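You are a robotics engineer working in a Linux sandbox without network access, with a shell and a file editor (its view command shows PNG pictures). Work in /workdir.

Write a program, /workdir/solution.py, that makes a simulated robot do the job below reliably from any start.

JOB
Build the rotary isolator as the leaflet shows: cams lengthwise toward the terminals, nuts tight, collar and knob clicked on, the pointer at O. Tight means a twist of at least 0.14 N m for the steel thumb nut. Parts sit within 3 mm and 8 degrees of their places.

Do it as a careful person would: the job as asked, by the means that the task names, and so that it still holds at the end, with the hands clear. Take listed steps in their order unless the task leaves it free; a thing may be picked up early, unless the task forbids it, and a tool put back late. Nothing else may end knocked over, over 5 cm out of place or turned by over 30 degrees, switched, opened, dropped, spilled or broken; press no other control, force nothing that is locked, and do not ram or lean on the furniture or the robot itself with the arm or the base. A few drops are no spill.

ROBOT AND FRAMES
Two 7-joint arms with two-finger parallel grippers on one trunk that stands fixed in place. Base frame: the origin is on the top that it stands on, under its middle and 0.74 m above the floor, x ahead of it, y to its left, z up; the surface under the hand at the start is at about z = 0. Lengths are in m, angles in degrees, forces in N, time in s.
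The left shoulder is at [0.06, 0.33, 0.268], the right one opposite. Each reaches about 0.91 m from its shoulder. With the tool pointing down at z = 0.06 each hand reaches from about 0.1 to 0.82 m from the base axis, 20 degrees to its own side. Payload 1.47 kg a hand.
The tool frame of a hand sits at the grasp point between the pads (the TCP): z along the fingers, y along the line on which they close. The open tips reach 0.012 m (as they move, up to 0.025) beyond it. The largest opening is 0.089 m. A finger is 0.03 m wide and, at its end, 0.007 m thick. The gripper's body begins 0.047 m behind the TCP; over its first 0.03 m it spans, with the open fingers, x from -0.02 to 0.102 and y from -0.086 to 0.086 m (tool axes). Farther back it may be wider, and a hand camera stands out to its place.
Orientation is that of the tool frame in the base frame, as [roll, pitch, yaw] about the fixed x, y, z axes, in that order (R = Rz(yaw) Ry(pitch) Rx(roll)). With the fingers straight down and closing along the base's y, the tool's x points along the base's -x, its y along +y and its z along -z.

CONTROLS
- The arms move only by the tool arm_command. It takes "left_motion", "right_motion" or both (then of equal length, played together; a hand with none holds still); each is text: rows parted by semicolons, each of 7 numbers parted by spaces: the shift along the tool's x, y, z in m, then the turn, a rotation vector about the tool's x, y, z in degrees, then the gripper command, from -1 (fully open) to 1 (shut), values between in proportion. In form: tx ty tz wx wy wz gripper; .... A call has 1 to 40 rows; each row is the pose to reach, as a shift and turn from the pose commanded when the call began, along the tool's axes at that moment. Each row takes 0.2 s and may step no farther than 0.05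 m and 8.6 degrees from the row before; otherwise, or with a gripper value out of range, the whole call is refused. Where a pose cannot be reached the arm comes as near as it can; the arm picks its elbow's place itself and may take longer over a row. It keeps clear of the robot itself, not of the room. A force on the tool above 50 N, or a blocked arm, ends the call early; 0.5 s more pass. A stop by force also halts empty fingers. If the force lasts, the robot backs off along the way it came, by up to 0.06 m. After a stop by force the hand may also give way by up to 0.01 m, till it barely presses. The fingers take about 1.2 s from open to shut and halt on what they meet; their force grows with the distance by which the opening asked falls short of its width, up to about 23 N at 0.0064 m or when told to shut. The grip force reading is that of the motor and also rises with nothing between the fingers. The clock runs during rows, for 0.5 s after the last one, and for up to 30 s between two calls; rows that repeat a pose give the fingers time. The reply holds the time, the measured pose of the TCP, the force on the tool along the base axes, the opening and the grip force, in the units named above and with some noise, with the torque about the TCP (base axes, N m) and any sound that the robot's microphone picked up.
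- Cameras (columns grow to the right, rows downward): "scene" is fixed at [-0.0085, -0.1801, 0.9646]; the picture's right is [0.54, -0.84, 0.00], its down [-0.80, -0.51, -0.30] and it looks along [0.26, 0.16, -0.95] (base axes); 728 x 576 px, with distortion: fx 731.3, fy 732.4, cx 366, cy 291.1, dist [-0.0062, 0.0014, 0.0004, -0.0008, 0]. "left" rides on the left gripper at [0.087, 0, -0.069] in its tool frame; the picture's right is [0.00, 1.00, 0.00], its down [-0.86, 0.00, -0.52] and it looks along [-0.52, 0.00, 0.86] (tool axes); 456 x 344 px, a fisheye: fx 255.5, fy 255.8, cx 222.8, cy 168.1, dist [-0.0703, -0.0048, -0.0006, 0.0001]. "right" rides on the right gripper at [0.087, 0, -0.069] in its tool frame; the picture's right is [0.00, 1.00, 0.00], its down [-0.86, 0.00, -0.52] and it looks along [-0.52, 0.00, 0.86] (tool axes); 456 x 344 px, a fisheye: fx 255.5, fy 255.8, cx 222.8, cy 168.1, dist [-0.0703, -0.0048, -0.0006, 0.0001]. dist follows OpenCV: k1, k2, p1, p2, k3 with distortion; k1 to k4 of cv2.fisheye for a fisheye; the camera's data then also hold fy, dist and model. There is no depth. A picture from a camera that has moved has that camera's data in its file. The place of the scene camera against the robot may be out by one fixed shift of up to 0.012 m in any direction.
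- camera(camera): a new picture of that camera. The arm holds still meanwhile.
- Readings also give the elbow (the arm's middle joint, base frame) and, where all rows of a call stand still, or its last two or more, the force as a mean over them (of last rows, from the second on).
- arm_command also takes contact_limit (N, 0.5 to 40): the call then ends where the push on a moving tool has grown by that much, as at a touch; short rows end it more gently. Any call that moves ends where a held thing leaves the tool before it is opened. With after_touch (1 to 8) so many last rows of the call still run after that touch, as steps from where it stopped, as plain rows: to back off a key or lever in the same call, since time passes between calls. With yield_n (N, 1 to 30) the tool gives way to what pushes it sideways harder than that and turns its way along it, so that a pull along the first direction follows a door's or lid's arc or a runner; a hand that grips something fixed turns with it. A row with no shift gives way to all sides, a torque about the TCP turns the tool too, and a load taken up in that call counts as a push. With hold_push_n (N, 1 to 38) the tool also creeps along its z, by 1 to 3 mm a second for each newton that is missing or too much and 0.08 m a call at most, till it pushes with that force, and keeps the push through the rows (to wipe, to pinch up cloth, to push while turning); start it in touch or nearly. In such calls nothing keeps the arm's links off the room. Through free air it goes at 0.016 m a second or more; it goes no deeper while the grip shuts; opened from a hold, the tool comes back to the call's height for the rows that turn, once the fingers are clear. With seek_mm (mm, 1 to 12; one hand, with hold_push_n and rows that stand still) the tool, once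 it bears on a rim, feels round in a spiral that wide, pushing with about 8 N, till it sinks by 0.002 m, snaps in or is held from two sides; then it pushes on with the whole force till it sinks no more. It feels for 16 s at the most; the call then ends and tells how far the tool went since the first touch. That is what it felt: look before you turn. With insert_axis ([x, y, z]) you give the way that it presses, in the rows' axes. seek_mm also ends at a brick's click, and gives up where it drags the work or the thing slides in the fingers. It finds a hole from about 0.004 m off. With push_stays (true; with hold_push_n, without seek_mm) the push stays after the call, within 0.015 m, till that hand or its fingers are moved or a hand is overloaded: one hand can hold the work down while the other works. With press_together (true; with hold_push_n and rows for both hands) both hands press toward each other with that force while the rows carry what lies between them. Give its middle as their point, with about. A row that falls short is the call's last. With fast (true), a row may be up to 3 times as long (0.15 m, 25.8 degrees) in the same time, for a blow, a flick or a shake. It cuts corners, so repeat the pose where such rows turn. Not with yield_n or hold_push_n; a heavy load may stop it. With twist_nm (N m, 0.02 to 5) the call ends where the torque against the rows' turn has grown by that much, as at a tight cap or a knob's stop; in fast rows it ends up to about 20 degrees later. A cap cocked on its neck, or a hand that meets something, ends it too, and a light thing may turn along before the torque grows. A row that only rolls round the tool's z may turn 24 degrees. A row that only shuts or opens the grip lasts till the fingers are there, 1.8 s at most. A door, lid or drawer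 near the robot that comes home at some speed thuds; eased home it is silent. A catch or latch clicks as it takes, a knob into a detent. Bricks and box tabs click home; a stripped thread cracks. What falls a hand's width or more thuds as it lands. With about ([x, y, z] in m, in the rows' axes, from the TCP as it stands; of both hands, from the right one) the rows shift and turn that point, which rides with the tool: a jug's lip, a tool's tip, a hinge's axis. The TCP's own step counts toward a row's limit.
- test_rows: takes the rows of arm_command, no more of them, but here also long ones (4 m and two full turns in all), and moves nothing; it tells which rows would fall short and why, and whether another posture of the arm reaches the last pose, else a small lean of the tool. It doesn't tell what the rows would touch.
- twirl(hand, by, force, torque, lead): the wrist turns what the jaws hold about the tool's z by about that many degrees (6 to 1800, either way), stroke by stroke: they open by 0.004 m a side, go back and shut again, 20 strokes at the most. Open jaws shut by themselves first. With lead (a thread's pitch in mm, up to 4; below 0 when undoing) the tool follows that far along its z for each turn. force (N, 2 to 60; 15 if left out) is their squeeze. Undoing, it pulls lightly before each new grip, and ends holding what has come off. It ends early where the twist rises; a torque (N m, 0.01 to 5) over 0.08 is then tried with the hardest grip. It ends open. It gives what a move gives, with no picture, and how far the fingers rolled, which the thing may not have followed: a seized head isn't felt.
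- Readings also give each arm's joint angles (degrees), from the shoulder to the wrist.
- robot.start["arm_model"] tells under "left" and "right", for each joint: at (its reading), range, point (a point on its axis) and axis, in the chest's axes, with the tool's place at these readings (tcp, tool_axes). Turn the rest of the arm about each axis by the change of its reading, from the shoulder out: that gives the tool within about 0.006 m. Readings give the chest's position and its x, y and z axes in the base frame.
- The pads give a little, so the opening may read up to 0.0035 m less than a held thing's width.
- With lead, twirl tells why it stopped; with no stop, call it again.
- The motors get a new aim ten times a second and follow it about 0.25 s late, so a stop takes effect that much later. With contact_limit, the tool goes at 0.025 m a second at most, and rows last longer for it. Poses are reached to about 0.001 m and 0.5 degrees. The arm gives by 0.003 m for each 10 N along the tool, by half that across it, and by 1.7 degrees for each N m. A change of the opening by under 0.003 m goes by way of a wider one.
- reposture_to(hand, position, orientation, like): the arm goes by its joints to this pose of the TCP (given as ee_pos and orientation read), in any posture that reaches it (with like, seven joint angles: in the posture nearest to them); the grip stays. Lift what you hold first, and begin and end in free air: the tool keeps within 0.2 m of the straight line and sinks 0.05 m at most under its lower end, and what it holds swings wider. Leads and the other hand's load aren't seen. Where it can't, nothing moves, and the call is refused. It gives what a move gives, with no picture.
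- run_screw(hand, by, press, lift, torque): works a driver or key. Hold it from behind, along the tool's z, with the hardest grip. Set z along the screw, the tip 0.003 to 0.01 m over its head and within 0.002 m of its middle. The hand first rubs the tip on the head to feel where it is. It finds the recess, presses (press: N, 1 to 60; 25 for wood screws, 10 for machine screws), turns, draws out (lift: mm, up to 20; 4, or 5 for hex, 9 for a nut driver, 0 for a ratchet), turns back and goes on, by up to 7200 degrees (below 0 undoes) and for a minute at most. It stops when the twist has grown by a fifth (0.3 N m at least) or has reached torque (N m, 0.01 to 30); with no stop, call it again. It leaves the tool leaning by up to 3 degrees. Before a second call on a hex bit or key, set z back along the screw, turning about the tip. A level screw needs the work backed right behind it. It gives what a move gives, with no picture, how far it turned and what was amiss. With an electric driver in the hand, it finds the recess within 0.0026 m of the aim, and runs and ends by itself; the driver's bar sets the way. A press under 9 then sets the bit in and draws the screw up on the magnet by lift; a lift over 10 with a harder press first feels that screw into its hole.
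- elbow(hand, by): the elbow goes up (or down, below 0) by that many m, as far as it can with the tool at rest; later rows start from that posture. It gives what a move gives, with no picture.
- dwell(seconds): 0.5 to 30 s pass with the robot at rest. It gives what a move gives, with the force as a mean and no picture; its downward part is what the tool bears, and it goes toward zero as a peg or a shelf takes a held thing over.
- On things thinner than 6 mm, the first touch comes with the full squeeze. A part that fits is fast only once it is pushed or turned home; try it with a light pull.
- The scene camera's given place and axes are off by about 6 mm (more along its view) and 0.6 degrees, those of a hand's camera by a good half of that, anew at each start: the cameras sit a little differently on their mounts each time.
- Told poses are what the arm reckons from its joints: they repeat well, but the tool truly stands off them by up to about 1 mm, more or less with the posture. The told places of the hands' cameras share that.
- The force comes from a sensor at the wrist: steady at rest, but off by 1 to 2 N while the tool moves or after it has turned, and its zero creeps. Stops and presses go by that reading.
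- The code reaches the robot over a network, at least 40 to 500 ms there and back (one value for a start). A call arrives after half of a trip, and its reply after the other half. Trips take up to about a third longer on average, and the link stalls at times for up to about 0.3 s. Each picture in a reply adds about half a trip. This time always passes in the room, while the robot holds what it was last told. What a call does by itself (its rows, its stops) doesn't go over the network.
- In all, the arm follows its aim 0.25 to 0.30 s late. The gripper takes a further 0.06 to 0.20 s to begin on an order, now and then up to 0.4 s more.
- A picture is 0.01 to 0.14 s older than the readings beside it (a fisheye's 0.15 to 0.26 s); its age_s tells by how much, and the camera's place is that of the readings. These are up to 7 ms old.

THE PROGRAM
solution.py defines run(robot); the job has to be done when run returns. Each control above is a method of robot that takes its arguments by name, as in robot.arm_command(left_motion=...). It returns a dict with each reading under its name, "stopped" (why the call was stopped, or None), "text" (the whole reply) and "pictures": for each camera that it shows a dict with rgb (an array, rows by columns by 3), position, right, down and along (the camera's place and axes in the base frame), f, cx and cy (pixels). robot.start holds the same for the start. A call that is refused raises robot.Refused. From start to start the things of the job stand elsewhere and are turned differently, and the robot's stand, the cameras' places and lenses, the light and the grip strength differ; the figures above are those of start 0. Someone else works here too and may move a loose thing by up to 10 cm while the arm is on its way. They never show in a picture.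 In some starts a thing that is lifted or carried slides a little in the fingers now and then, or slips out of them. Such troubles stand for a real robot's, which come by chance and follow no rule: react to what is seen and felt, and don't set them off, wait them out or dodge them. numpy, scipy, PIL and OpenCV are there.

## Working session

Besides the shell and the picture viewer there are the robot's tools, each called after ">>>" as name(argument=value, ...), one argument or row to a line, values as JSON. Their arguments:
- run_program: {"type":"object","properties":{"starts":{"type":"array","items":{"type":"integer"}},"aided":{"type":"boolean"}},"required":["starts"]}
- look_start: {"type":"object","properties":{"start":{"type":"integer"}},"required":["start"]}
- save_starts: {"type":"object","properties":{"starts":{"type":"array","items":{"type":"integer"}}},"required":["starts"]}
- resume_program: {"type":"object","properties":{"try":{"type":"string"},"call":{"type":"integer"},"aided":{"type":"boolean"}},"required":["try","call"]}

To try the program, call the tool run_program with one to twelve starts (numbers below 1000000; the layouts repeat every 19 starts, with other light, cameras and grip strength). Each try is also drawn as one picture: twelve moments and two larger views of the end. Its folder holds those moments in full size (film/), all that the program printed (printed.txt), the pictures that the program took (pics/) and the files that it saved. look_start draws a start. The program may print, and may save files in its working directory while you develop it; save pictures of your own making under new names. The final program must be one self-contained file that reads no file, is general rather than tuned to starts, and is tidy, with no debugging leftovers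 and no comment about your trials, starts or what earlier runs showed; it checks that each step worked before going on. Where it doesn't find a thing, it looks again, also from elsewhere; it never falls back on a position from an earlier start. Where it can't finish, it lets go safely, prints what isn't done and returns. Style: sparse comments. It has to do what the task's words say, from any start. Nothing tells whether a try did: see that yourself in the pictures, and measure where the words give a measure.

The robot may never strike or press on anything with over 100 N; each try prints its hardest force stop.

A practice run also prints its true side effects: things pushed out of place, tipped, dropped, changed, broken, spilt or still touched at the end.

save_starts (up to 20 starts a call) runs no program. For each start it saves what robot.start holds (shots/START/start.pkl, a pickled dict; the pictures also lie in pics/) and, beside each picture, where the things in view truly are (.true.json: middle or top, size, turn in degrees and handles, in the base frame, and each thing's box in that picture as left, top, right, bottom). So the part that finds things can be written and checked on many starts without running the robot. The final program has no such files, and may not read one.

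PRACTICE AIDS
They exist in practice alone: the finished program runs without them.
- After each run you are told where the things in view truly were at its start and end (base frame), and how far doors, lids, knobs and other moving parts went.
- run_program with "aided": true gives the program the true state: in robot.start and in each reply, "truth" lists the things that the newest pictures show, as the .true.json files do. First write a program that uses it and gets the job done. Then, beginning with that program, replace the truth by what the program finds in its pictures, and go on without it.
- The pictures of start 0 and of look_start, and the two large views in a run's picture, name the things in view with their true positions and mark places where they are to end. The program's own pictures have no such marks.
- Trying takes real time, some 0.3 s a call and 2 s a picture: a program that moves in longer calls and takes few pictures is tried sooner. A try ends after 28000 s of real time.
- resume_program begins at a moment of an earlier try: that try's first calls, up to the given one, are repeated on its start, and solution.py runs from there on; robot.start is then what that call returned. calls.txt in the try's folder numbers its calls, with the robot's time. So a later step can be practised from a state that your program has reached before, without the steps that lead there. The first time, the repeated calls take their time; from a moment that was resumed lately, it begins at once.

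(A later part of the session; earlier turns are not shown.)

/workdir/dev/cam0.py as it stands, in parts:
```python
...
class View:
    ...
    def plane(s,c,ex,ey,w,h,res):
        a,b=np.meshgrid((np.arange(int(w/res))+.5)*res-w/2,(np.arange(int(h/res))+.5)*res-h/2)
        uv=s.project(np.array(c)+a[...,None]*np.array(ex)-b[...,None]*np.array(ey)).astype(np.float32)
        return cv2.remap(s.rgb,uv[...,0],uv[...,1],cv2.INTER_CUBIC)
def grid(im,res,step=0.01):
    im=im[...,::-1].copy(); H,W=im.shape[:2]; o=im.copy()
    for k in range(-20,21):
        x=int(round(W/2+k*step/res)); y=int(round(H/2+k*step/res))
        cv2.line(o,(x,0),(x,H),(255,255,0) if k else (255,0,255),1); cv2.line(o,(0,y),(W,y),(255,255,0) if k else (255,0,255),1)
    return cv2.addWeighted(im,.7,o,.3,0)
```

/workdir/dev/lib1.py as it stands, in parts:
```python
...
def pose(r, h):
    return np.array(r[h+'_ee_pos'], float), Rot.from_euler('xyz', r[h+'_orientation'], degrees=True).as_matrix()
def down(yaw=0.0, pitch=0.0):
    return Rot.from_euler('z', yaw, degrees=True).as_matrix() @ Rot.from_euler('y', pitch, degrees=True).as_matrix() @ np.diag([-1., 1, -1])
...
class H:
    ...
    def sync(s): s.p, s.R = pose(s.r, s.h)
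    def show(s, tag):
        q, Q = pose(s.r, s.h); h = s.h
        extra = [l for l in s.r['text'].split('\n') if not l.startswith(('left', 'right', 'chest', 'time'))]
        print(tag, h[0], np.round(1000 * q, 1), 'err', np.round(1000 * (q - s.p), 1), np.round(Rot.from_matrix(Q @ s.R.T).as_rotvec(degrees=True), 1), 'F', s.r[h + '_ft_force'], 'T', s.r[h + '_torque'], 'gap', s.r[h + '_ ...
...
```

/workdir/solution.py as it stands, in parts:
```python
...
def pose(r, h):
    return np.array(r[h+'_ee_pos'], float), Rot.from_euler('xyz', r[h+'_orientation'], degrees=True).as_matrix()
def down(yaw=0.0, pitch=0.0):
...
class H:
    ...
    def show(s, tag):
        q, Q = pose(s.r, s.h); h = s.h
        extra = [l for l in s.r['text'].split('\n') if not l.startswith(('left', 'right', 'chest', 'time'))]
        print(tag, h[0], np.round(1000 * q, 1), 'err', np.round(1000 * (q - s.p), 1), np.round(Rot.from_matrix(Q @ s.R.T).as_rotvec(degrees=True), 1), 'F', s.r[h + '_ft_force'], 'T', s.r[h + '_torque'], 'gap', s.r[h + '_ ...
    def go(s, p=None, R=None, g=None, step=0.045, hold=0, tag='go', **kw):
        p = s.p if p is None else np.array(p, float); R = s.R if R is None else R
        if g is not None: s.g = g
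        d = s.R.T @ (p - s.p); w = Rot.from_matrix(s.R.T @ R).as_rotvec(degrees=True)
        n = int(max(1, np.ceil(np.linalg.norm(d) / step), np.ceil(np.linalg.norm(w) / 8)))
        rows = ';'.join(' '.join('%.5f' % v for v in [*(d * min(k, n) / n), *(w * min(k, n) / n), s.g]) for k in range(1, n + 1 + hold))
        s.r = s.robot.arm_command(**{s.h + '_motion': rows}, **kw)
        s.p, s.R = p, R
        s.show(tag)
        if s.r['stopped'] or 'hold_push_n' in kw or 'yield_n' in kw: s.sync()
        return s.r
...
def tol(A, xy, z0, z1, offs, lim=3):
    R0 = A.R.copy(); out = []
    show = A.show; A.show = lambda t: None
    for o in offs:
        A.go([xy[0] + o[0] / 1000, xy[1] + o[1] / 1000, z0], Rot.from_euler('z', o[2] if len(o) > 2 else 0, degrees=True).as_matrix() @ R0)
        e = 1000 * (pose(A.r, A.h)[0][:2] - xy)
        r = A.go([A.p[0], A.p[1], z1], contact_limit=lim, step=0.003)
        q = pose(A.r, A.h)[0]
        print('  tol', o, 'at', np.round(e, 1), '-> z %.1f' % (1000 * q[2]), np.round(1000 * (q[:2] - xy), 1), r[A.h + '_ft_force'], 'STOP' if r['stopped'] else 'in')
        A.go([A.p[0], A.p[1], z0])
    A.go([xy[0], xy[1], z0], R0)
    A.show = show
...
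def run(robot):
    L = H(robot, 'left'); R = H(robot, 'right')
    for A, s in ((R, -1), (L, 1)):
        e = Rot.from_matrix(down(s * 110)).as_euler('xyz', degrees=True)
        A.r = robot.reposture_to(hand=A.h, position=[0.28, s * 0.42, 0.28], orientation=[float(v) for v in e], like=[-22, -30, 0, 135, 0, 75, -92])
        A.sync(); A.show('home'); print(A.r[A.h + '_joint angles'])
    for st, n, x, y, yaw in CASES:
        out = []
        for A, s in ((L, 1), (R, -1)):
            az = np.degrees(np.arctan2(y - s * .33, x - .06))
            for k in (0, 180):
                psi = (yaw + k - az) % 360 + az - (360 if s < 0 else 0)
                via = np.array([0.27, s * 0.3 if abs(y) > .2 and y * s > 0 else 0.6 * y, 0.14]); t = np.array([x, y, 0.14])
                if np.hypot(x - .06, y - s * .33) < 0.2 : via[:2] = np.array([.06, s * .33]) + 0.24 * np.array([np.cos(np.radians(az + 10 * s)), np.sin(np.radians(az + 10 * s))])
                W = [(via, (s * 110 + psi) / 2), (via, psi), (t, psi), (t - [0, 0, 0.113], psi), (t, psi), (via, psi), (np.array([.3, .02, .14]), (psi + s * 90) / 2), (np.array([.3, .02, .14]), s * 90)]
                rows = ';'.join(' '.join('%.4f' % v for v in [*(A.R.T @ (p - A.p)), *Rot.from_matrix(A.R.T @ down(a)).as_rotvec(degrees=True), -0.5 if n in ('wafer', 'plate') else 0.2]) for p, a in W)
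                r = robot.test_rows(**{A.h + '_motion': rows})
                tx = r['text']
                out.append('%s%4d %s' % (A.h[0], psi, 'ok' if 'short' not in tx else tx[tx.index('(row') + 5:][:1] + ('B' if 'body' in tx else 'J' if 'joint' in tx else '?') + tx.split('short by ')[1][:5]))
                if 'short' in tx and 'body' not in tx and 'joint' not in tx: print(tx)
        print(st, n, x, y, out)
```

```bash
cd /workdir; cat dev/lib1.py /tmp/cases.txt > solution.py; cat >> solution.py <<'E'
def run(robot):
    L = H(robot, 'left'); R = H(robot, 'right')
    def park(A, s, az):
        e = Rot.from_matrix(down(s * (az + 90))).as_euler('xyz', degrees=True); a = np.radians(az)
        A.r = robot.reposture_to(hand=A.h, position=[0.06 + 0.25 * np.cos(a), s * (0.33 + 0.25 * np.sin(a)), 0.28], orientation=[float(v) for v in e], like=[-az, -45, 0, 145, 0, 80, -90])
        A.sync()
    def test(A, W, g):
        rows = ';'.join(' '.join('%.4f' % v for v in [*(A.R.T @ (p - A.p)), *Rot.from_matrix(A.R.T @ Q).as_rotvec(degrees=True), g]) for p, Q in W)
        tx = robot.test_rows(**{A.h + '_motion': rows})['text']
        return None if 'short' not in tx else tx[tx.index('(row') + 5:][:1] + ('B' if 'body' in tx else 'J' if 'joint' in tx else 'O') + '%d' % (1000 * float(tx.split('short by ')[1].split()[0]))
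    park(R, -1, 85); park(L, 1, 20)
    # own arm
    A = L
    for r in (0.10, 0.12, 0.14, 0.17, 0.2):
        out = []
        for off in (-90, -60, -30, 0, 30, 60, 90):
            az = -65; u = np.array([np.cos(np.radians(az)), np.sin(np.radians(az)), 0]); psi = az + 180 + off
            for lean in (0, 10, 18, 25, 32):
                Q = down(psi, -lean); t = np.array([.06, .33, .027]) + r * u
                via = np.array([.06, .33, .14]) + 0.25 * u
                W = [(np.array([.32, .25, .16]), down((110 + psi) / 2)), (via, Q), (t - Q[:, 2] * 0.05, Q), (t, Q), (t + [0, 0, .02], Q), (via, Q)]
                f = test(A, W, 0.1)
                if not f: break
            out.append('%d:%s' % (off, f or lean))
        print('own', r, out)
    # far arm
    for az in (0, 30, 55, 80):
      for r in (0.10, 0.12, 0.14):
        out = []
        for off in (-90, -45, 0, 45, 90):
            u = np.array([np.cos(np.radians(az)), np.sin(np.radians(az)), 0]); psi = az + 180 + off
            if psi > 260: psi -= 360
            for lean in (0, 10, 20):
                Q = down(psi, -lean); t = np.array([.06, -.33, .027]) + r * u
                via = np.array([.06, -.33, .14]) + 0.2 * u + [0.03, 0, 0]
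                W = [(np.array([.32, .0, .16]), down((110 + psi) / 2)), (via, Q), (t - Q[:, 2] * 0.05, Q), (t, Q)]
                f = test(A, W, 0.1)
                if not f: break
            out.append('%d:%s' % (off, f or lean))
        print('far', az, r, out)
    for x, y in ((0.074, 0.075), (0.05, 0.09), (0.09, 0.0), (0.074, -0.075)):
        out = []
        az = np.degrees(np.arctan2(y, x))
        for off in (-90, -45, 0, 45, 90):
            u = np.array([np.cos(np.radians(az)), np.sin(np.radians(az)), 0]); psi = az + 180 + off
            for lean in (0, 10, 20):
                Q = down(psi, -lean); t = np.array([x, y, .027])
                via = np.array([.2, y, .14])
                W = [(np.array([.32, .2, .16]), down((110 + psi) / 2)), (via, Q), (t - Q[:, 2] * 0.05, Q), (t, Q)]
                f = test(A, W, 0.1)
                if not f: break
            out.append('%d:%s' % (off, f or lean))
        print('pole', x, y, out)
E
python3 -c "
import sys; sys.path.insert(0,'dev')
from lib1 import *
print(down(0,20)); print(down(0,-20))"
```

```text
[[-0.93969262  0.         -0.34202014]
 [ 0.          1.          0.        ]
 [ 0.34202014  0.         -0.93969262]]
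[[-0.93969262  0.          0.34202014]
 [ 0.          1.          0.        ]
 [-0.34202014  0.         -0.93969262]]
```

>>> run_program(
  starts=[5],
)

```text
start 5: the program ran to its end; ended at 28 s after 331 calls; force stops 0; side effects: none; picture: runs/011_start5/film.png
truly, at the start (base frame, m): square spindle middle [0.415, -0.195, 0.046], turned -90.0 degrees; brown contact wafer middle [0.414, 0.11, 0.007], turned 122.0 degrees; white cam middle [0.184, -0.28, 0.007], turned -145.0 degrees; black contact wafer middle [0.152, 0.183, 0.007], turned 72.0 degrees; white cam middle [0.158, -0.204, 0.007], turned 43.0 degrees; grey contact wafer middle [0.427, -0.025, 0.007], turned -172.0 degrees; white cam middle [0.181, -0.342, 0.007], turned 118.0 degrees; top plate middle [0.232, 0.047, 0.004], turned -161.0 degrees; brass bush middle [0.277, 0.119, 0.008], turned -32.0 degrees; steel thumb nut middle [0.294, -0.262, 0.007], turned -135.0 degrees; steel thumb nut middle [0.363, -0.268, 0.007], turned -17.0 degrees; orange collar middle [0.452, -0.273, 0.011], turned 30.0 degrees; red pointer knob middle [0.5, -0.417, 0.016], turned 145.0 degrees; red lead middle [0.342, -0.48, 0.003]; yellow lead middle [0.342, -0.578, 0.003]; red plug middle [0.223, -0.504, 0.006], turned -90.0 degrees
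truly, at the end (base frame, m): square spindle middle [0.415, -0.195, 0.046], turned -90.0 degrees; brown contact wafer middle [0.414, 0.11, 0.007], turned 122.0 degrees; white cam middle [0.184, -0.28, 0.007], turned -145.0 degrees; black contact wafer middle [0.152, 0.183, 0.007], turned 72.0 degrees; white cam middle [0.158, -0.204, 0.007], turned 43.0 degrees; grey contact wafer middle [0.427, -0.025, 0.007], turned -172.0 degrees; white cam middle [0.181, -0.342, 0.007], turned 118.0 degrees; top plate middle [0.232, 0.047, 0.004], turned -161.0 degrees; brass bush middle [0.277, 0.119, 0.008], turned -32.0 degrees; steel thumb nut middle [0.294, -0.262, 0.007], turned -135.0 degrees; steel thumb nut middle [0.363, -0.268, 0.007], turned -17.0 degrees; orange collar middle [0.452, -0.273, 0.011], turned 30.0 degrees; red pointer knob middle [0.5, -0.417, 0.016], turned 145.0 degrees; yellow plug middle [0.223, -0.602, 0.006], turned -90.0 degrees; yellow plug middle [0.223, -0.554, 0.006], turned -90.0 degrees; red plug middle [0.223, -0.504, 0.006], turned -90.0 degrees
truly, parts that move: detent hub turns from 0 (shut) to 90 (open) degrees: 0 at the start, 0 to 0 on the way, 0 at the end
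own 0.1 ['-90:3B41', '-60:3B10', '-30:5B15', '0:18', '30:4B36', '60:3B18', '90:3B50']
own 0.12 ['-90:3B14', '-60:4B18', '-30:18', '0:18', '30:18', '60:4B38', '90:3B19']
own 0.14 ['-90:4B25', '-60:18', '-30:10', '0:10', '30:18', '60:18', '90:4B37']
own 0.17 ['-90:10', '-60:10', '-30:10', '0:10', '30:10', '60:10', '90:25']
own 0.2 ['-90:0', '-60:0', '-30:0', '0:0', '30:0', '60:0', '90:0']
far 0 0.1 ['-90:2O60', '-45:2O60', '0:2O20', '45:3O21', '90:3O107']
far 0 0.12 ['-90:2O60', '-45:2O60', '0:2O20', '45:4B41', '90:3O85']
far 0 0.14 ['-90:2O60', '-45:2O60', '0:2O20', '45:20', '90:3O47']
far 30 0.1 ['-90:3O93', '-45:3O25', '0:20', '45:3O28', '90:3O109']
far 30 0.12 ['-90:3O73', '-45:4B50', '0:20', '45:20', '90:3O89']
far 30 0.14 ['-90:3O53', '-45:20', '0:20', '45:20', '90:3O68']
far 55 0.1 ['-90:3O94', '-45:3O17', '0:3O6', '45:3O18', '90:3O113']
far 55 0.12 ['-90:3O72', '-45:4B33', '0:20', '45:20', '90:3O92']
far 55 0.14 ['-90:3O44', '-45:20', '0:20', '45:20', '90:3O66']
far 80 0.1 ['-90:3O97', '-45:3B38', '0:20', '45:4B48', '90:2O77']
far 80 0.12 ['-90:3O80', '-45:20', '0:20', '45:20', '90:2O77']
far 80 0.14 ['-90:3O60', '-45:20', '0:10', '45:20', '90:2O77']
pole 0.074 0.075 ['-90:4B35', '-45:0', '0:0', '45:0', '90:4B33']
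pole 0.05 0.09 ['-90:4B38', '-45:0', '0:0', '45:3B147', '90:4B34']
pole 0.09 0.0 ['-90:3B7', '-45:4B30', '0:0', '45:4B39', '90:3B7']
pole 0.074 -0.075 ['-90:3O120', '-45:0', '0:0', '45:0', '90:4B39']
```

```bash
cd /workdir
cat > dev/m2.py <<'E'
from cam0 import *
L=pickle.load(open('../runs/005_start0/log.pkl','rb'))
res=0.0003
def R(i,c,yaw,w=0.15,h=0.11):
    a=np.radians(yaw); return grid(View(L[i][2]).plane(c,[np.cos(a),np.sin(a),0],[-np.sin(a),np.cos(a),0],w,h,res),res)
ims=[R(0,[.325,.02,.020],-90),R(4,[.325,.02,.020],-90),R(0,[.325,.02,.003],-90),R(4,[.325,.02,.003],-90)]
L=pickle.load(open('../runs/004_start0/log.pkl','rb'))
def C(i,x,y,w=92,h=67): return cv2.resize(L[i][2]['rgb'][::-1,::-1,::-1][y-h//2:y-h//2+h,x-w//2:x-w//2+w],(500,366),interpolation=cv2.INTER_CUBIC)
ims+=[C(11,150,170,150,110),C(10,235,172,70,51)]
cv2.imwrite('../v/a.png',np.vstack([np.hstack(ims[:3]),np.hstack(ims[3:])]))
E
cd dev; python3 m2.py
```

```text
(no output)
```

View /workdir/v/a.png

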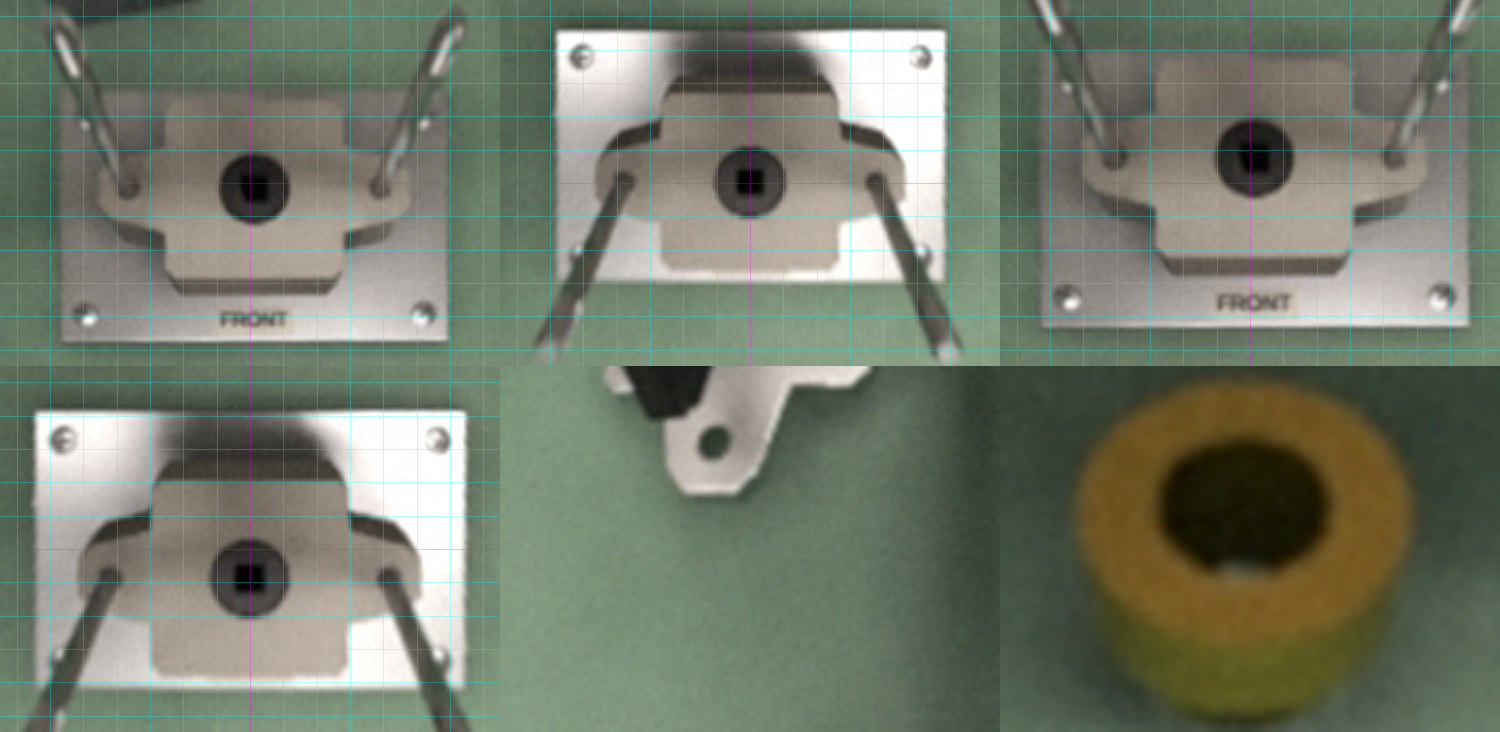

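```bash
cd /workdir; cat > dev/a_head.py <<'E'
"""Builds the rotary isolator, finding the parts with the hand cameras.

Lengths are in metres and angles in degrees unless a name or comment says otherwise.
A part's pose is (x, y, z of its underside, yaw, roll, pitch).
"""
import cv2
import numpy as np
from scipy.spatial.transform import Rotation

MM = 0.001
UP = np.array([0.0, 0.0, 1.0])


def wrap(angle, period=360.0):
    return (angle + period / 2) % period - period / 2


def unit(angle):
    return np.array([np.cos(np.radians(angle)), np.sin(np.radians(angle)), 0.0])


def bearing(vector):
    return np.degrees(np.arctan2(vector[1], vector[0]))


def distance(a, b):
    return float(np.hypot(a[0] - b[0], a[1] - b[1]))


def turn(yaw, roll=0.0, pitch=0.0):
    return Rotation.from_euler("xyz", [roll, pitch, yaw], degrees=True).as_matrix()


def placed(points, pose):
    return points @ turn(*pose[3:]).T + pose[:3]


def finger_reach(gap):
    """How far the fingertips stand beyond the TCP: they swing forward as they close."""
    return np.sqrt(0.055 ** 2 - (gap / 2 - 0.009) ** 2) - 0.0299


E
cat > dev/b_shapes.py <<'E'
# ---------------------------------------------------------------- shapes (drawn in mm)

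def oval(width, length=None, at=(0, 0)):
    a = np.linspace(0, 2 * np.pi, 48, endpoint=False)
    return np.c_[width / 2 * np.cos(a), (length or width) / 2 * np.sin(a)] + at


def mirrored(quarter):
    q = np.array(quarter, float)
    return np.vstack([q, q[::-1] * [-1, 1], -q, q[::-1] * [1, -1]])


def box(width, length):
    return mirrored([(width / 2, length / 2)])


def along(loop, step):
    """Evenly spaced points on a closed outline, and its direction at each."""
    closed = np.vstack([loop, loop[:1]])
    run = np.r_[0, np.cumsum(np.linalg.norm(np.diff(closed, axis=0), axis=1))]
    count = max(12, 4 * int(run[-1] / step / 4))
    s = (np.arange(count) + 0.5) / count * run[-1]
    points = np.c_[np.interp(s, run, closed[:, 0]), np.interp(s, run, closed[:, 1])]
    side = np.diff(closed, axis=0)[np.searchsorted(run, s) - 1]
    return points, side / np.linalg.norm(side, axis=1, keepdims=True)


class Slab:
    """An outline with holes, extruded between two heights; `edges` names those that show."""
    GRAIN, HALF = 0.25 * MM, 300

    def __init__(self, outline, foot, top, holes=(), edges="top foot"):
        self.loops = [np.array(loop, float) * MM for loop in (outline, *holes)]
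        self.foot, self.top, self.edges = foot * MM, top * MM, edges
        mask = np.zeros((2 * self.HALF + 1,) * 2, np.uint8)
        cv2.fillPoly(mask, [np.int32(16 * (loop / self.GRAIN + self.HALF)) for loop in self.loops], 1, shift=4)
        self.depth = self.GRAIN * (cv2.distanceTransform(mask, cv2.DIST_L2, 5)
                                   - cv2.distanceTransform(1 - mask, cv2.DIST_L2, 5))

    def inside(self, points):
        """How far points lie inside the outline; negative outside."""
        cell = np.clip(np.rint(points[..., :2] / self.GRAIN).astype(int) + self.HALF, 0, 2 * self.HALF)
        return self.depth[cell[..., 1], cell[..., 0]]

    def hides(self, points, eye):
        low = np.maximum(points[:, 2] + 0.5 * MM, self.foot)
        levels = low[:, None] + np.linspace(0, 1, 24) * (self.top - low)[:, None]
        ray = eye - points
        crossings = points[:, None] + ((levels - points[:, 2:]) / ray[:, 2:])[..., None] * ray[:, None]
        return (low < self.top) & (self.inside(crossings).max(axis=1) > 0.5 * MM)


class Shape:
    """Stacked slabs. `period` is the turn that leaves it the same, 0 for a round thing."""

    def __init__(self, slabs, period):
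        self.slabs, self.period = slabs, period
        self.face = slabs[0]
        self.height = max(slab.top for slab in slabs)
        self.radius = max(np.linalg.norm(slab.loops[0], axis=1).max() for slab in slabs)
        rims = [(loop, slab.top) for slab in slabs if "top" in slab.edges for loop in slab.loops]
        tops = len(rims)
        rims += [(slab.loops[0], slab.foot) for slab in slabs if "foot" in slab.edges]
        traced = [(*along(loop, max(0.8 * MM, self.radius / 40)), z) for loop, z in rims]
        self.points = np.vstack([np.c_[p, np.full(len(p), z)] for p, _, z in traced])
        self.tangents = np.vstack([np.c_[t, np.zeros(len(t))] for _, t, _ in traced])
        self.on_top = np.concatenate([np.full(len(p), i < tops) for i, (p, _, _) in enumerate(traced)])
        grid = np.mgrid[-1:1:45j, -1:1:45j].reshape(2, -1).T * self.radius
        grid = grid[self.face.inside(grid) > 1.4 * MM]
        self.face_points = np.c_[grid, np.full(len(grid), self.face.top)]

    def hides(self, points, pose, eye):
        back = turn(*pose[3:])
        points, eye = (points - pose[:3]) @ back, (eye - pose[:3]) @ back
        return np.any([slab.hides(points, eye) for slab in self.slabs], axis=0)


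E
cat > dev/c_view.py <<'E'
# ---------------------------------------------------------------- pictures

class View:
    """A hand camera's picture. `mount` corrects the camera's given place (m) and axes (rad)."""

    def __init__(self, picture, tool_at, tool_axes, gap, mount):
        self.lens = picture
        self.tool_at, self.tool_axes, self.gap = tool_at, tool_axes, gap
        self.rgb = cv2.GaussianBlur(np.float32(picture["rgb"]), (0, 0), 0.6)
        u, _, vt = np.linalg.svd(np.array([picture["right"], picture["down"], picture["along"]], float).T)
        self.given_axes, self.given_eye = u @ vt, np.array(picture["position"], float)
        self.remount(mount)

    def remount(self, mount):
        self.eye = self.given_eye + self.given_axes @ mount[:3]
        self.axes = self.given_axes @ Rotation.from_rotvec(mount[3:]).as_matrix()

    def project(self, points):
        q = (points - self.eye) @ self.axes
        off_axis = np.hypot(q[..., 0], q[..., 1]) + 1e-12
        angle = np.minimum(np.arctan2(off_axis, q[..., 2]), 1.5)
        scale = angle * np.polyval([*self.lens["dist"][3::-1], 1], angle ** 2) / off_axis
        return np.stack([self.lens["cx"] + self.lens["f"] * scale * q[..., 0],
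                         self.lens["cy"] + self.lens["fy"] * scale * q[..., 1]], axis=-1)

    def sample(self, pixels):
        grid = np.float32(pixels).reshape(len(pixels), -1, 2)
        colours = cv2.remap(self.rgb, grid, None, cv2.INTER_CUBIC, borderMode=cv2.BORDER_REPLICATE)
        return colours.reshape(*pixels.shape[:-1], 3)

    def shows(self, points):
        """Which points lie in the picture and are not behind the hand itself."""
        pixels = self.project(points)
        rows, columns = self.rgb.shape[:2]
        seen = ((pixels > 4) & (pixels < [columns - 5, rows - 5])).all(axis=-1)
        seen &= np.hypot(pixels[..., 0] - self.lens["cx"], pixels[..., 1] - self.lens["cy"]) < 0.87 * self.lens["f"]
        p = (points - self.tool_at) @ self.tool_axes
        eye = (self.eye - self.tool_at) @ self.tool_axes
        tip, pad = finger_reach(self.gap), self.gap / 2
        blocks = [((-0.045, -0.1, -0.2), (0.045, 0.1, -0.042))]
        for half, near, far, end in ((0.0165, 0.0003, 0.009, 0.001), (0.0165, 0.0003, 0.015, -0.008),
                                     (0.018, -0.002, 0.021, -0.037), (0.018, 0.0, 0.045, -0.048)):
            blocks += [((-half, pad + near, -0.1), (half, pad + far, tip + end)),
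                       ((-half, -pad - far, -0.1), (half, -pad - near, tip + end))]
        step = 1 / (p - eye + 1e-12)
        for low, high in blocks:
            a, b = (low - eye) * step, (high - eye) * step
            enter, leave = np.minimum(a, b).max(axis=-1), np.maximum(a, b).min(axis=-1)
            seen &= ~((enter < leave) & (enter < 1) & (leave > 0))
        return seen

    def visible(self, shape, pose, points, others=()):
        world = placed(points, pose)
        seen = self.shows(world)
        for blocker, where in ((shape, pose), *others):
            seen &= ~blocker.hides(world, where, self.eye)
        return seen

    def edges(self, points, tangents, reach):
        """The strongest colour step within `reach` pixels across each edge point."""
        pixels = self.project(points)
        side = self.project(points + 0.1 * MM * tangents) - pixels
        side /= np.linalg.norm(side, axis=1, keepdims=True) + 1e-12
        across = side[:, ::-1] * [1, -1]
        s = np.arange(-reach - 1, reach + 1.01, 0.25)
        line = pixels[:, None] + s[:, None] * across[:, None]
        profile = sum(self.sample(line + k * side[:, None]) for k in (-1, 0, 1)) / 3
        steps = np.linalg.norm(profile[:, 4:] - profile[:, :-4], axis=2)
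        steps /= np.sqrt(np.maximum(profile[:, 2:-2].mean(axis=2), 0) / 100 + 0.1)
        s = s[3:-3]
        before, here, after = steps[:, :-2], steps[:, 1:-1], steps[:, 2:]
        peaks = here * ((here >= before) & (here > after)) * np.exp(-0.5 * (s / reach) ** 2)
        row, best = np.arange(len(points)), peaks.argmax(axis=1)
        a, b, c = before[row, best], here[row, best], after[row, best]
        offset = s[best] + 0.25 * np.clip(0.5 * (a - c) / np.minimum(a - 2 * b + c, -1e-6), -1, 1)
        weight = np.clip((b - 4) / 12, 0, 1) * (peaks[row, best] > 0)
        return pixels + offset[:, None] * across, across, weight


def fit(shape, views, pose, slack, reaches=(4, 2.5, 1.5, 1.5), others=(), mount=None):
    """Moves a pose (and a camera mount, in place) till the shape's edges lie on those seen.

    `slack` is how far each of the pose's six numbers is expected to be off; 0 holds it.
    Returns the pose and the share of its visible top edges that were found.
    """
    slack = np.array([*slack, *([5 * MM] * 3 + [0.01] * 3 if mount is not None else [])], float)
    if not shape.period:
        slack[3] = 0
    start = np.array([*pose, *(mount if mount is not None else [])], float)
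    free = np.flatnonzero(slack)
    found = []

    def unpack(change):
        state = start.copy()
        state[free] += change * slack[free]
        if mount is not None:
            for view in views:
                view.remount(state[6:])
        return state

    def misses(change):
        at = unpack(change)[:6]
        return np.concatenate([((view.project(placed(shape.points[seen], at)) - target) * across).sum(axis=1)
                               for view, seen, target, across, _ in found])

    change = np.zeros(len(free))
    for reach in reaches:
        at, found = unpack(change)[:6], []
        for view in views:
            seen = view.visible(shape, at, shape.points, others)
            if seen.sum() >= 8:
                tangents = shape.tangents[seen] @ turn(*at[3:]).T
                found.append((view, seen, *view.edges(placed(shape.points[seen], at), tangents, reach)))
        if not found:
            return start[:6], 0.0
        on_top = np.concatenate([shape.on_top[seen] for _, seen, *_ in found])
        weight = np.concatenate([entry[4] for entry in found]) * np.where(on_top, 1, 0.3)
        for _ in range(4):
            miss = misses(change)
            slope = np.array([(misses(change + 1e-4 * e) - miss) / 1e-4 for e in np.eye(len(free))]).T
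            w = weight / (1 + (miss / (0.3 * reach)) ** 2) ** 2
            change -= np.linalg.solve(slope.T @ (slope * w[:, None]) + np.eye(len(free)), slope.T @ (w * miss) + change)
    hits = np.exp(-0.5 * (misses(change) / 0.6) ** 2) * np.minimum(1, 2 * weight)
    state = unpack(change)
    if mount is not None:
        mount[:] = state[6:]
    return state[:6], float(hits[on_top].sum() / max(on_top.sum(), 0.3 * shape.on_top.sum()))


E
cat > dev/util.py <<'E'
import pickle, numpy as np, cv2, os
D=os.path.dirname(os.path.abspath(__file__))
def src(*names): return ''.join(open(f'{D}/{n}.py').read() for n in names)
def overlay(g, view, shape, pose, others=(), z=5, half=None, flip=True):
    P=g['placed'](shape.points,np.array(pose,float)); uv=view.project(P); seen=view.visible(shape,np.array(pose,float),shape.points,others)
    c=(uv.min(0)+uv.max(0))/2; half=half or int((uv.max(0)-uv.min(0)).max()/2+8)
    S=400; z=S/(2*half)
    M=np.array([[z,0,S/2-z*c[0]],[0,z,S/2-z*c[1]]])
    if flip: M=np.array([[-z,0,S/2+z*c[0]],[0,-z,S/2+z*c[1]]])
    im=cv2.warpAffine(np.ascontiguousarray(view.lens['rgb'][...,::-1]),M,(S,S),flags=cv2.INTER_CUBIC)
    for p in uv[seen]: cv2.circle(im,tuple(np.int32(16*(M@[*p,1]))),14,(255,255,0),-1,cv2.LINE_AA,4)
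    return im
def sheet(ims,n=5,name='a',S=400):
    ims=[cv2.resize(i,(S,S),interpolation=cv2.INTER_AREA) for i in ims]
    while len(ims)%n: ims.append(np.zeros_like(ims[0]))
    cv2.imwrite(f'{D}/../v/{name}.png',np.vstack([np.hstack(ims[i:i+n]) for i in range(0,len(ims),n)]))
E
cat > dev/m3.py <<'E'
from util import *
exec(src('a_head','b_shapes','c_view'))
np.set_printoptions(suppress=True,precision=2,linewidth=200)
L=pickle.load(open('../runs/005_start0/log.pkl','rb'))[:8]
def base(w=130,l=84,t=3,hub=22,a=47,b=4,c=43,d=9,e=27,f=13,g=24,top=20):
    out=mirrored([(a,b),(c,d),(e,f),(e,g),(g,e)])
    return Shape([Slab(box(w,l),0,t,edges='top'),Slab(out,t,top,[oval(hub)]),Slab(oval(8,at=(38,0)),20,79,edges=''),Slab(oval(8,at=(-38,0)),20,79,edges='')],180)
def ev(**k):
    m=np.zeros(6); V=[View(l[2],*l[4],0.089,m) for l in L]; S=base(**k)
    p,s=fit(S,V,[.325,.02,0,-90,0,0],[.01,.01,0,3,0,0],(8,5,3,2,1.5,1.5),mount=m)
    return s,p,m,V,S
k=dict(w=130,l=84,t=3,hub=22,a=47,b=4,c=43,d=9,e=27,f=13,g=24,top=20)
s,p,m,V,S=ev(**k); print(s,p[:3]*1000,p[3:],m*1000)
for n in k:
    r=[ev(**{**k,n:k[n]+d})[0] for d in (-1,-.5,.5,1)]
    print(n,k[n],np.array(r[:2]+[s]+r[2:])*100)
for v in V:
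    q,sc=fit(S,[v],p,[.005,.005,.005,3,0,0],(2,1.5,1.5)); print((q[:3]-p[:3])*1000,q[3]-p[3],sc)
sheet([overlay(globals(),v,S,p) for v in V[:8:2]],4)
E
cd dev; time python3 m3.py
```

```text
0.7446152142187152 [324.11  19.42   0.  ] [-90.22   0.     0.  ] [ 1.38  1.49 -2.11  1.72 -3.44  3.66]
w 130 [71.52 73.71 74.46 74.15 71.99]
l 84 [71.27 74.41 74.46 71.93 66.96]
t 3 [67.74 72.74 74.46 73.93 71.12]
hub 22 [77.22 76.35 74.46 72.03 70.37]
a 47 [72.73 73.36 74.46 74.26 73.75]
b 4 [73.96 74.09 74.46 74.73 74.72]
c 43 [73.45 74.07 74.46 74.74 74.75]
d 9 [72.13 73.21 74.46 74.56 73.93]
e 27 [61.9  67.89 74.46 73.11 65.39]
f 13 [71.93 73.16 74.46 74.88 73.98]
g 24 [73.71 74.12 74.46 74.32 74.1 ]
top 20 [71.15 74.2  74.46 72.68 68.15]
[ 0.13 -0.05  0.07] 0.10433459465390627 0.8075184381506069
[ 0.   -0.02  0.13] -0.00021913705040788045 0.7973142927314025
[ 0.25  0.07 -0.05] -0.32879014796267825 0.7189219250221413
[ 0.03 -0.46  0.39] -0.19427437940075265 0.7701361297064043
[ 0.31 -0.24  1.04] -0.03713867708536611 0.8412519151854502
[-0.14  0.05  0.21] 0.1354223742386722 0.7631299695474113
[-0.57 -0.02  0.33] -0.08815062790321804 0.7383326449472472
[-0.14  0.06 -0.82] 0.24976787277053347 0.8491554083007674
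real	0m19.415s
user	0m19.272s
sys	0m0.275s
```

View /workdir/v/a.png

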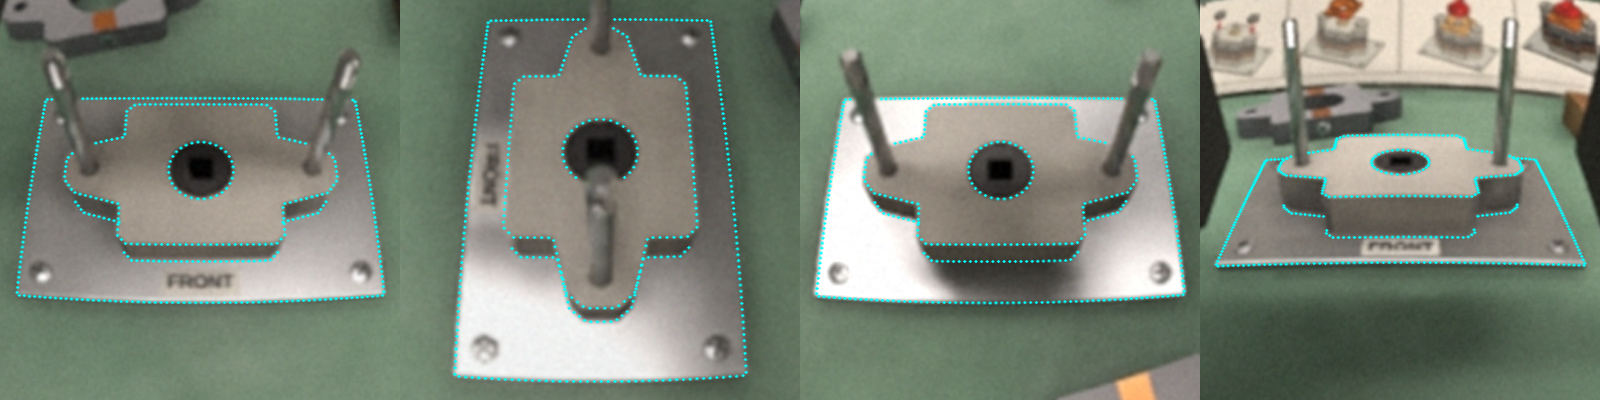

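```bash
cd /workdir; cat > dev/e_arm.py <<'E'
# ---------------------------------------------------------------- arms

FULL_GAP = 0.0889
TRAVEL_Z = 0.145
WRIST_RANGE = 160.0


class Trouble(Exception):
    """A step did not work."""


def tool_axes(heading, lean=0.0):
    """`heading` is the side the hand camera is on; `lean` tips the hand toward it."""
    return turn(heading, 0.0, lean) @ np.diag([1.0, -1.0, -1.0])


def station(point, heading, z=None, lean=0.0):
    return np.array([point[0], point[1], point[2] if z is None else z, heading, lean])


class Arm:
    def __init__(self, robot, name):
        self.robot, self.name = robot, name
        self.side = 1 if name == "left" else -1
        self.shoulder = np.add(robot.start["arm_model"][name]["point"][0], robot.start["chest position"])
        self.mount = np.zeros(6)
        self.parked = False
        self.read(robot.start)
        self.opening = self.gap

    def read(self, reply):
        self.reply = reply
        self.at = np.array(reply[self.name + "_ee_pos"], float)
        self.axes = Rotation.from_euler("xyz", reply[self.name + "_orientation"], degrees=True).as_matrix()
        self.gap = reply[self.name + "_finger_gap"]
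        self.force = np.array(reply[self.name + "_ft_force"], float)
        return reply

    @property
    def heading(self):
        return bearing(self.axes[:, 0])

    @property
    def here(self):
        return station(self.at, self.heading, lean=-np.degrees(np.arcsin(self.axes[2, 0])))

    def outward(self, point):
        return bearing(np.subtract(point[:2], self.shoulder[:2]))

    def wrist(self, stop):
        return wrap(stop[3] - self.outward(stop))

    def trace(self, path, stride, swing):
        """Stations along a path, turning the way round that keeps the wrist off its stop."""
        stops = [np.array([*s[:3], self.outward(s) + self.wrist(s), s[4]]) for s in (self.here, *path)]
        steps = []
        for a, b in zip(stops, stops[1:]):
            count = int(max(np.linalg.norm(b[:3] - a[:3]) / stride, np.linalg.norm(b[3:] - a[3:]) / swing)) + 1
            steps += list(np.linspace(a, b, count + 1)[1:])
        return steps

    def row(self, shift, rotation=(0, 0, 0), opening=None):
        grip = np.clip(1 - 2 * (self.opening if opening is None else opening) / FULL_GAP, -1, 1)
        return " ".join("%.5f" % v for v in (*(shift @ self.axes), *rotation, grip))

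    def row_to(self, stop, opening=None):
        rotation = Rotation.from_matrix(self.axes.T @ tool_axes(*stop[3:])).as_rotvec(degrees=True)
        return self.row(stop[:3] - self.at, rotation, opening)

    def call(self, control, **arguments):
        self.parked = False
        return self.read(getattr(self.robot, control)(**arguments))

    def play(self, rows, **options):
        return self.call("arm_command", **{self.name + "_motion": ";".join(rows)}, **options)

    def reaches(self, path, opening):
        if any(abs(self.wrist(stop)) > WRIST_RANGE for stop in path):
            return False
        rows = [self.row_to(stop, opening) for stop in self.trace(path, 1.0, 150.0)]
        try:
            return "short" not in self.robot.test_rows(**{self.name + "_motion": ";".join(rows)})["text"]
        except self.robot.Refused:
            return False

    def go(self, *path, opening=None):
        """Moves through free air and comes to rest."""
        self.opening = self.opening if opening is None else opening
        steps = self.trace(path, 0.045, 8.0)
        steps += steps[-1:] * 2
        for first in range(0, len(steps), 40):
            if self.play([self.row_to(stop) for stop in steps[first:first + 40]])["stopped"]:
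                raise Trouble("the %s hand met something" % self.name)
        if np.linalg.norm(self.at - path[-1][:3]) > 6 * MM:
            raise Trouble("the %s hand fell short" % self.name)

    def settle(self, stop, within=0.5 * MM):
        for _ in range(4):
            askew = Rotation.from_matrix(self.axes.T @ tool_axes(*stop[3:])).magnitude()
            if distance(self.at, stop) < within and abs(self.at[2] - stop[2]) < 0.8 * MM and askew < 0.007:
                return
            self.go(stop)

    def shift(self, vector, limit=None, stride=4 * MM):
        """A straight move; with a limit it ends at a touch, and tells whether it did."""
        count = min(40, int(np.linalg.norm(vector) / (stride if limit else 0.03)) + 1)
        rows = [self.row(np.multiply(vector, k / count)) for k in range(1, count + 1)]
        return bool(self.play(rows, **({"contact_limit": limit} if limit else {}))["stopped"])

    def grip(self, opening):
        self.opening = opening
        self.play([self.row(np.zeros(3))])

    def look(self):
        picture = self.robot.camera(camera=self.name)["pictures"][self.name]
        return View(picture, self.at, self.axes, self.gap, self.mount)

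    def home(self):
        return station((self.shoulder[0] + 0.22, self.shoulder[1] + self.side * 0.09, 0.28), -self.side * 70)

    def park(self):
        """Goes out of the other arm's way and takes up the plain, elbow-up posture."""
        if self.parked:
            return
        home = self.home()
        angles = Rotation.from_matrix(tool_axes(home[3])).as_euler("xyz", degrees=True)
        if self.at[2] < 0.25:
            self.go(home)
        joints = self.reply[self.name + "_joint angles"]
        plain = [-22, -50, 0, 148, 0, 82, -92]
        if np.abs(np.subtract(joints, plain)).max() > 4:
            self.call("reposture_to", hand=self.name, position=home[:3].tolist(), orientation=angles.tolist(), like=plain)
        self.parked = True


E
cat > dev/z_debug.py <<'E'
import pickle as _pk
np.set_printoptions(suppress=True, precision=2, linewidth=200)
LOG = []
TAG = ['']
def _look(self):
    r = self.robot.camera(camera=self.name)
    p = r["pictures"][self.name]
    LOG.append(dict(tag=TAG[0], arm=self.name, pic=p, at=self.at, axes=self.axes, gap=self.gap, mount=self.mount.copy(), truth=r.get('truth'), t=self.reply['time_s'], joints=self.reply[self.name + '_joint angles']))
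    return View(p, self.at, self.axes, self.gap, self.mount)
Arm.look = _look
def _save(): _pk.dump(LOG, open('log.pkl', 'wb'))
E
cat dev/a_head.py dev/b_shapes.py dev/c_view.py dev/e_arm.py dev/z_debug.py > solution.py; cat >> solution.py <<'E'
def run(robot):
    L, R = Arm(robot, 'left'), Arm(robot, 'right')
    R.park(); L.park()
    hub = np.array([0.325, 0.02, 0])
    try:
        for A in (R, L):
            TAG[0] = 'base'
            for h in (180, A.side * -90, 0, A.side * 90):
                A.go(station(hub, h, 0.125)); A.look()
            A.go(station(hub + [-0.07, 0, 0], A.side * 90, 0.125)); A.look()
            A.go(station(hub + [-0.05, 0, 0], 180, 0.125)); A.look()
            things = ([('spindle', (0.415, -0.095), 0.125), ('collar', (0.389, -0.184), 0.06), ('knob', (0.365, -0.298), 0.06), ('cam', (0.293, -0.262), 0.05), ('nut', (0.242, -0.085), 0.05)] if A is R else
                      [('bush', (0.202, 0.083), 0.05), ('black', (0.297, 0.155), 0.05), ('plate', (0.14, 0.17), 0.06)])
            for n, c, z in things:
                TAG[0] = n
                A.go(station(A.at, A.heading, 0.125))
                A.go(station(c, A.heading, 0.125), opening=FULL_GAP) if n != 'plate' else A.go(station((0.2, 0.16), -30, 0.125))
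                hs = (180, -90) if A is R else (180, -90, 0)
                if n == 'plate':
                    A.go(station((0.2, 0.16), -150, 0.06)); A.look(); A.go(station((0.17, 0.15), 160, 0.06)); A.look(); A.go(station((0.17, 0.15), -30, 0.06)); A.look(); continue
                if n == 'bush': hs = (-100, 180)
                if n == 'black': hs = (180, 60)
                for h in hs:
                    A.go(station(c, h, z)); A.look()
                A.go(station(np.array([*c, 0]) - 0.05 * unit(hs[-1]), hs[-1], z + 0.01)); A.look()
            A.go(station(A.at, A.heading, 0.14))
            A.park()
    finally:
        _save()
E
```

```text
(no output)
```

>>> run_program(
  starts=[19],
  aided=true,
)

```text
start 19: the program ran to its end; ended at 213 s after 96 calls; force stops 0; side effects: none; picture: runs/012_start19/film.png
truly, at the start (base frame, m): square spindle middle [0.415, -0.095, 0.046], turned -90.0 degrees; brown contact wafer middle [0.369, 0.249, 0.007], turned -178.0 degrees; white cam middle [0.191, -0.058, 0.007], turned -138.0 degrees; black contact wafer middle [0.297, 0.155, 0.007], turned 25.0 degrees; white cam middle [0.29, -0.19, 0.007], turned 110.0 degrees; grey contact wafer middle [0.421, 0.067, 0.007], turned -77.0 degrees; white cam middle [0.293, -0.262, 0.007], turned 85.0 degrees; top plate middle [0.089, 0.215, 0.004], turned 91.0 degrees; brass bush middle [0.202, 0.083, 0.008], turned -123.0 degrees; steel thumb nut middle [0.301, -0.089, 0.007], turned -51.0 degrees; steel thumb nut middle [0.242, -0.085, 0.007], turned 40.0 degrees; orange collar middle [0.389, -0.184, 0.011], turned -107.0 degrees; red pointer knob middle [0.365, -0.298, 0.016], turned -79.0 degrees; leaflet middle [0.58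, -0.022, 0.133], turned -92.0 degrees; detent hub middle [0.325, 0.02, 0.012], turned to 0.0 degrees (shut 0.0, open 90.0); red lead middle [0.342, -0.38, 0.003]
truly, at the end (base frame, m): square spindle middle [0.415, -0.095, 0.046], turned -90.0 degrees; brown contact wafer middle [0.369, 0.249, 0.007], turned -178.0 degrees; white cam middle [0.191, -0.058, 0.007], turned -138.0 degrees; black contact wafer middle [0.297, 0.155, 0.007], turned 25.0 degrees; white cam middle [0.29, -0.19, 0.007], turned 110.0 degrees; grey contact wafer middle [0.421, 0.067, 0.007], turned -77.0 degrees; white cam middle [0.293, -0.262, 0.007], turned 85.0 degrees; top plate middle [0.089, 0.215, 0.004], turned 91.0 degrees; brass bush middle [0.202, 0.083, 0.008], turned -123.0 degrees; steel thumb nut middle [0.301, -0.089, 0.007], turned -51.0 degrees; steel thumb nut middle [0.242, -0.085, 0.007], turned 40.0 degrees; orange collar middle [0.389, -0.184, 0.011], turned -107.0 degrees; red pointer knob middle [0.365, -0.298, 0.016], turned -79.0 degrees; red plug middle [0.223, -0.404, 0.006], turned -90.0 degrees; yellow plug middle [0.223, -0.454, 0.006], turned -90.0 degrees; red plug middle [0.223, -0.356, 0.006], turned -90.0 degrees
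truly, parts that move: detent hub turns from 0 (shut) to 90 (open) degrees: 0 at the start, 0 to 0 on the way, 0 at the end
```

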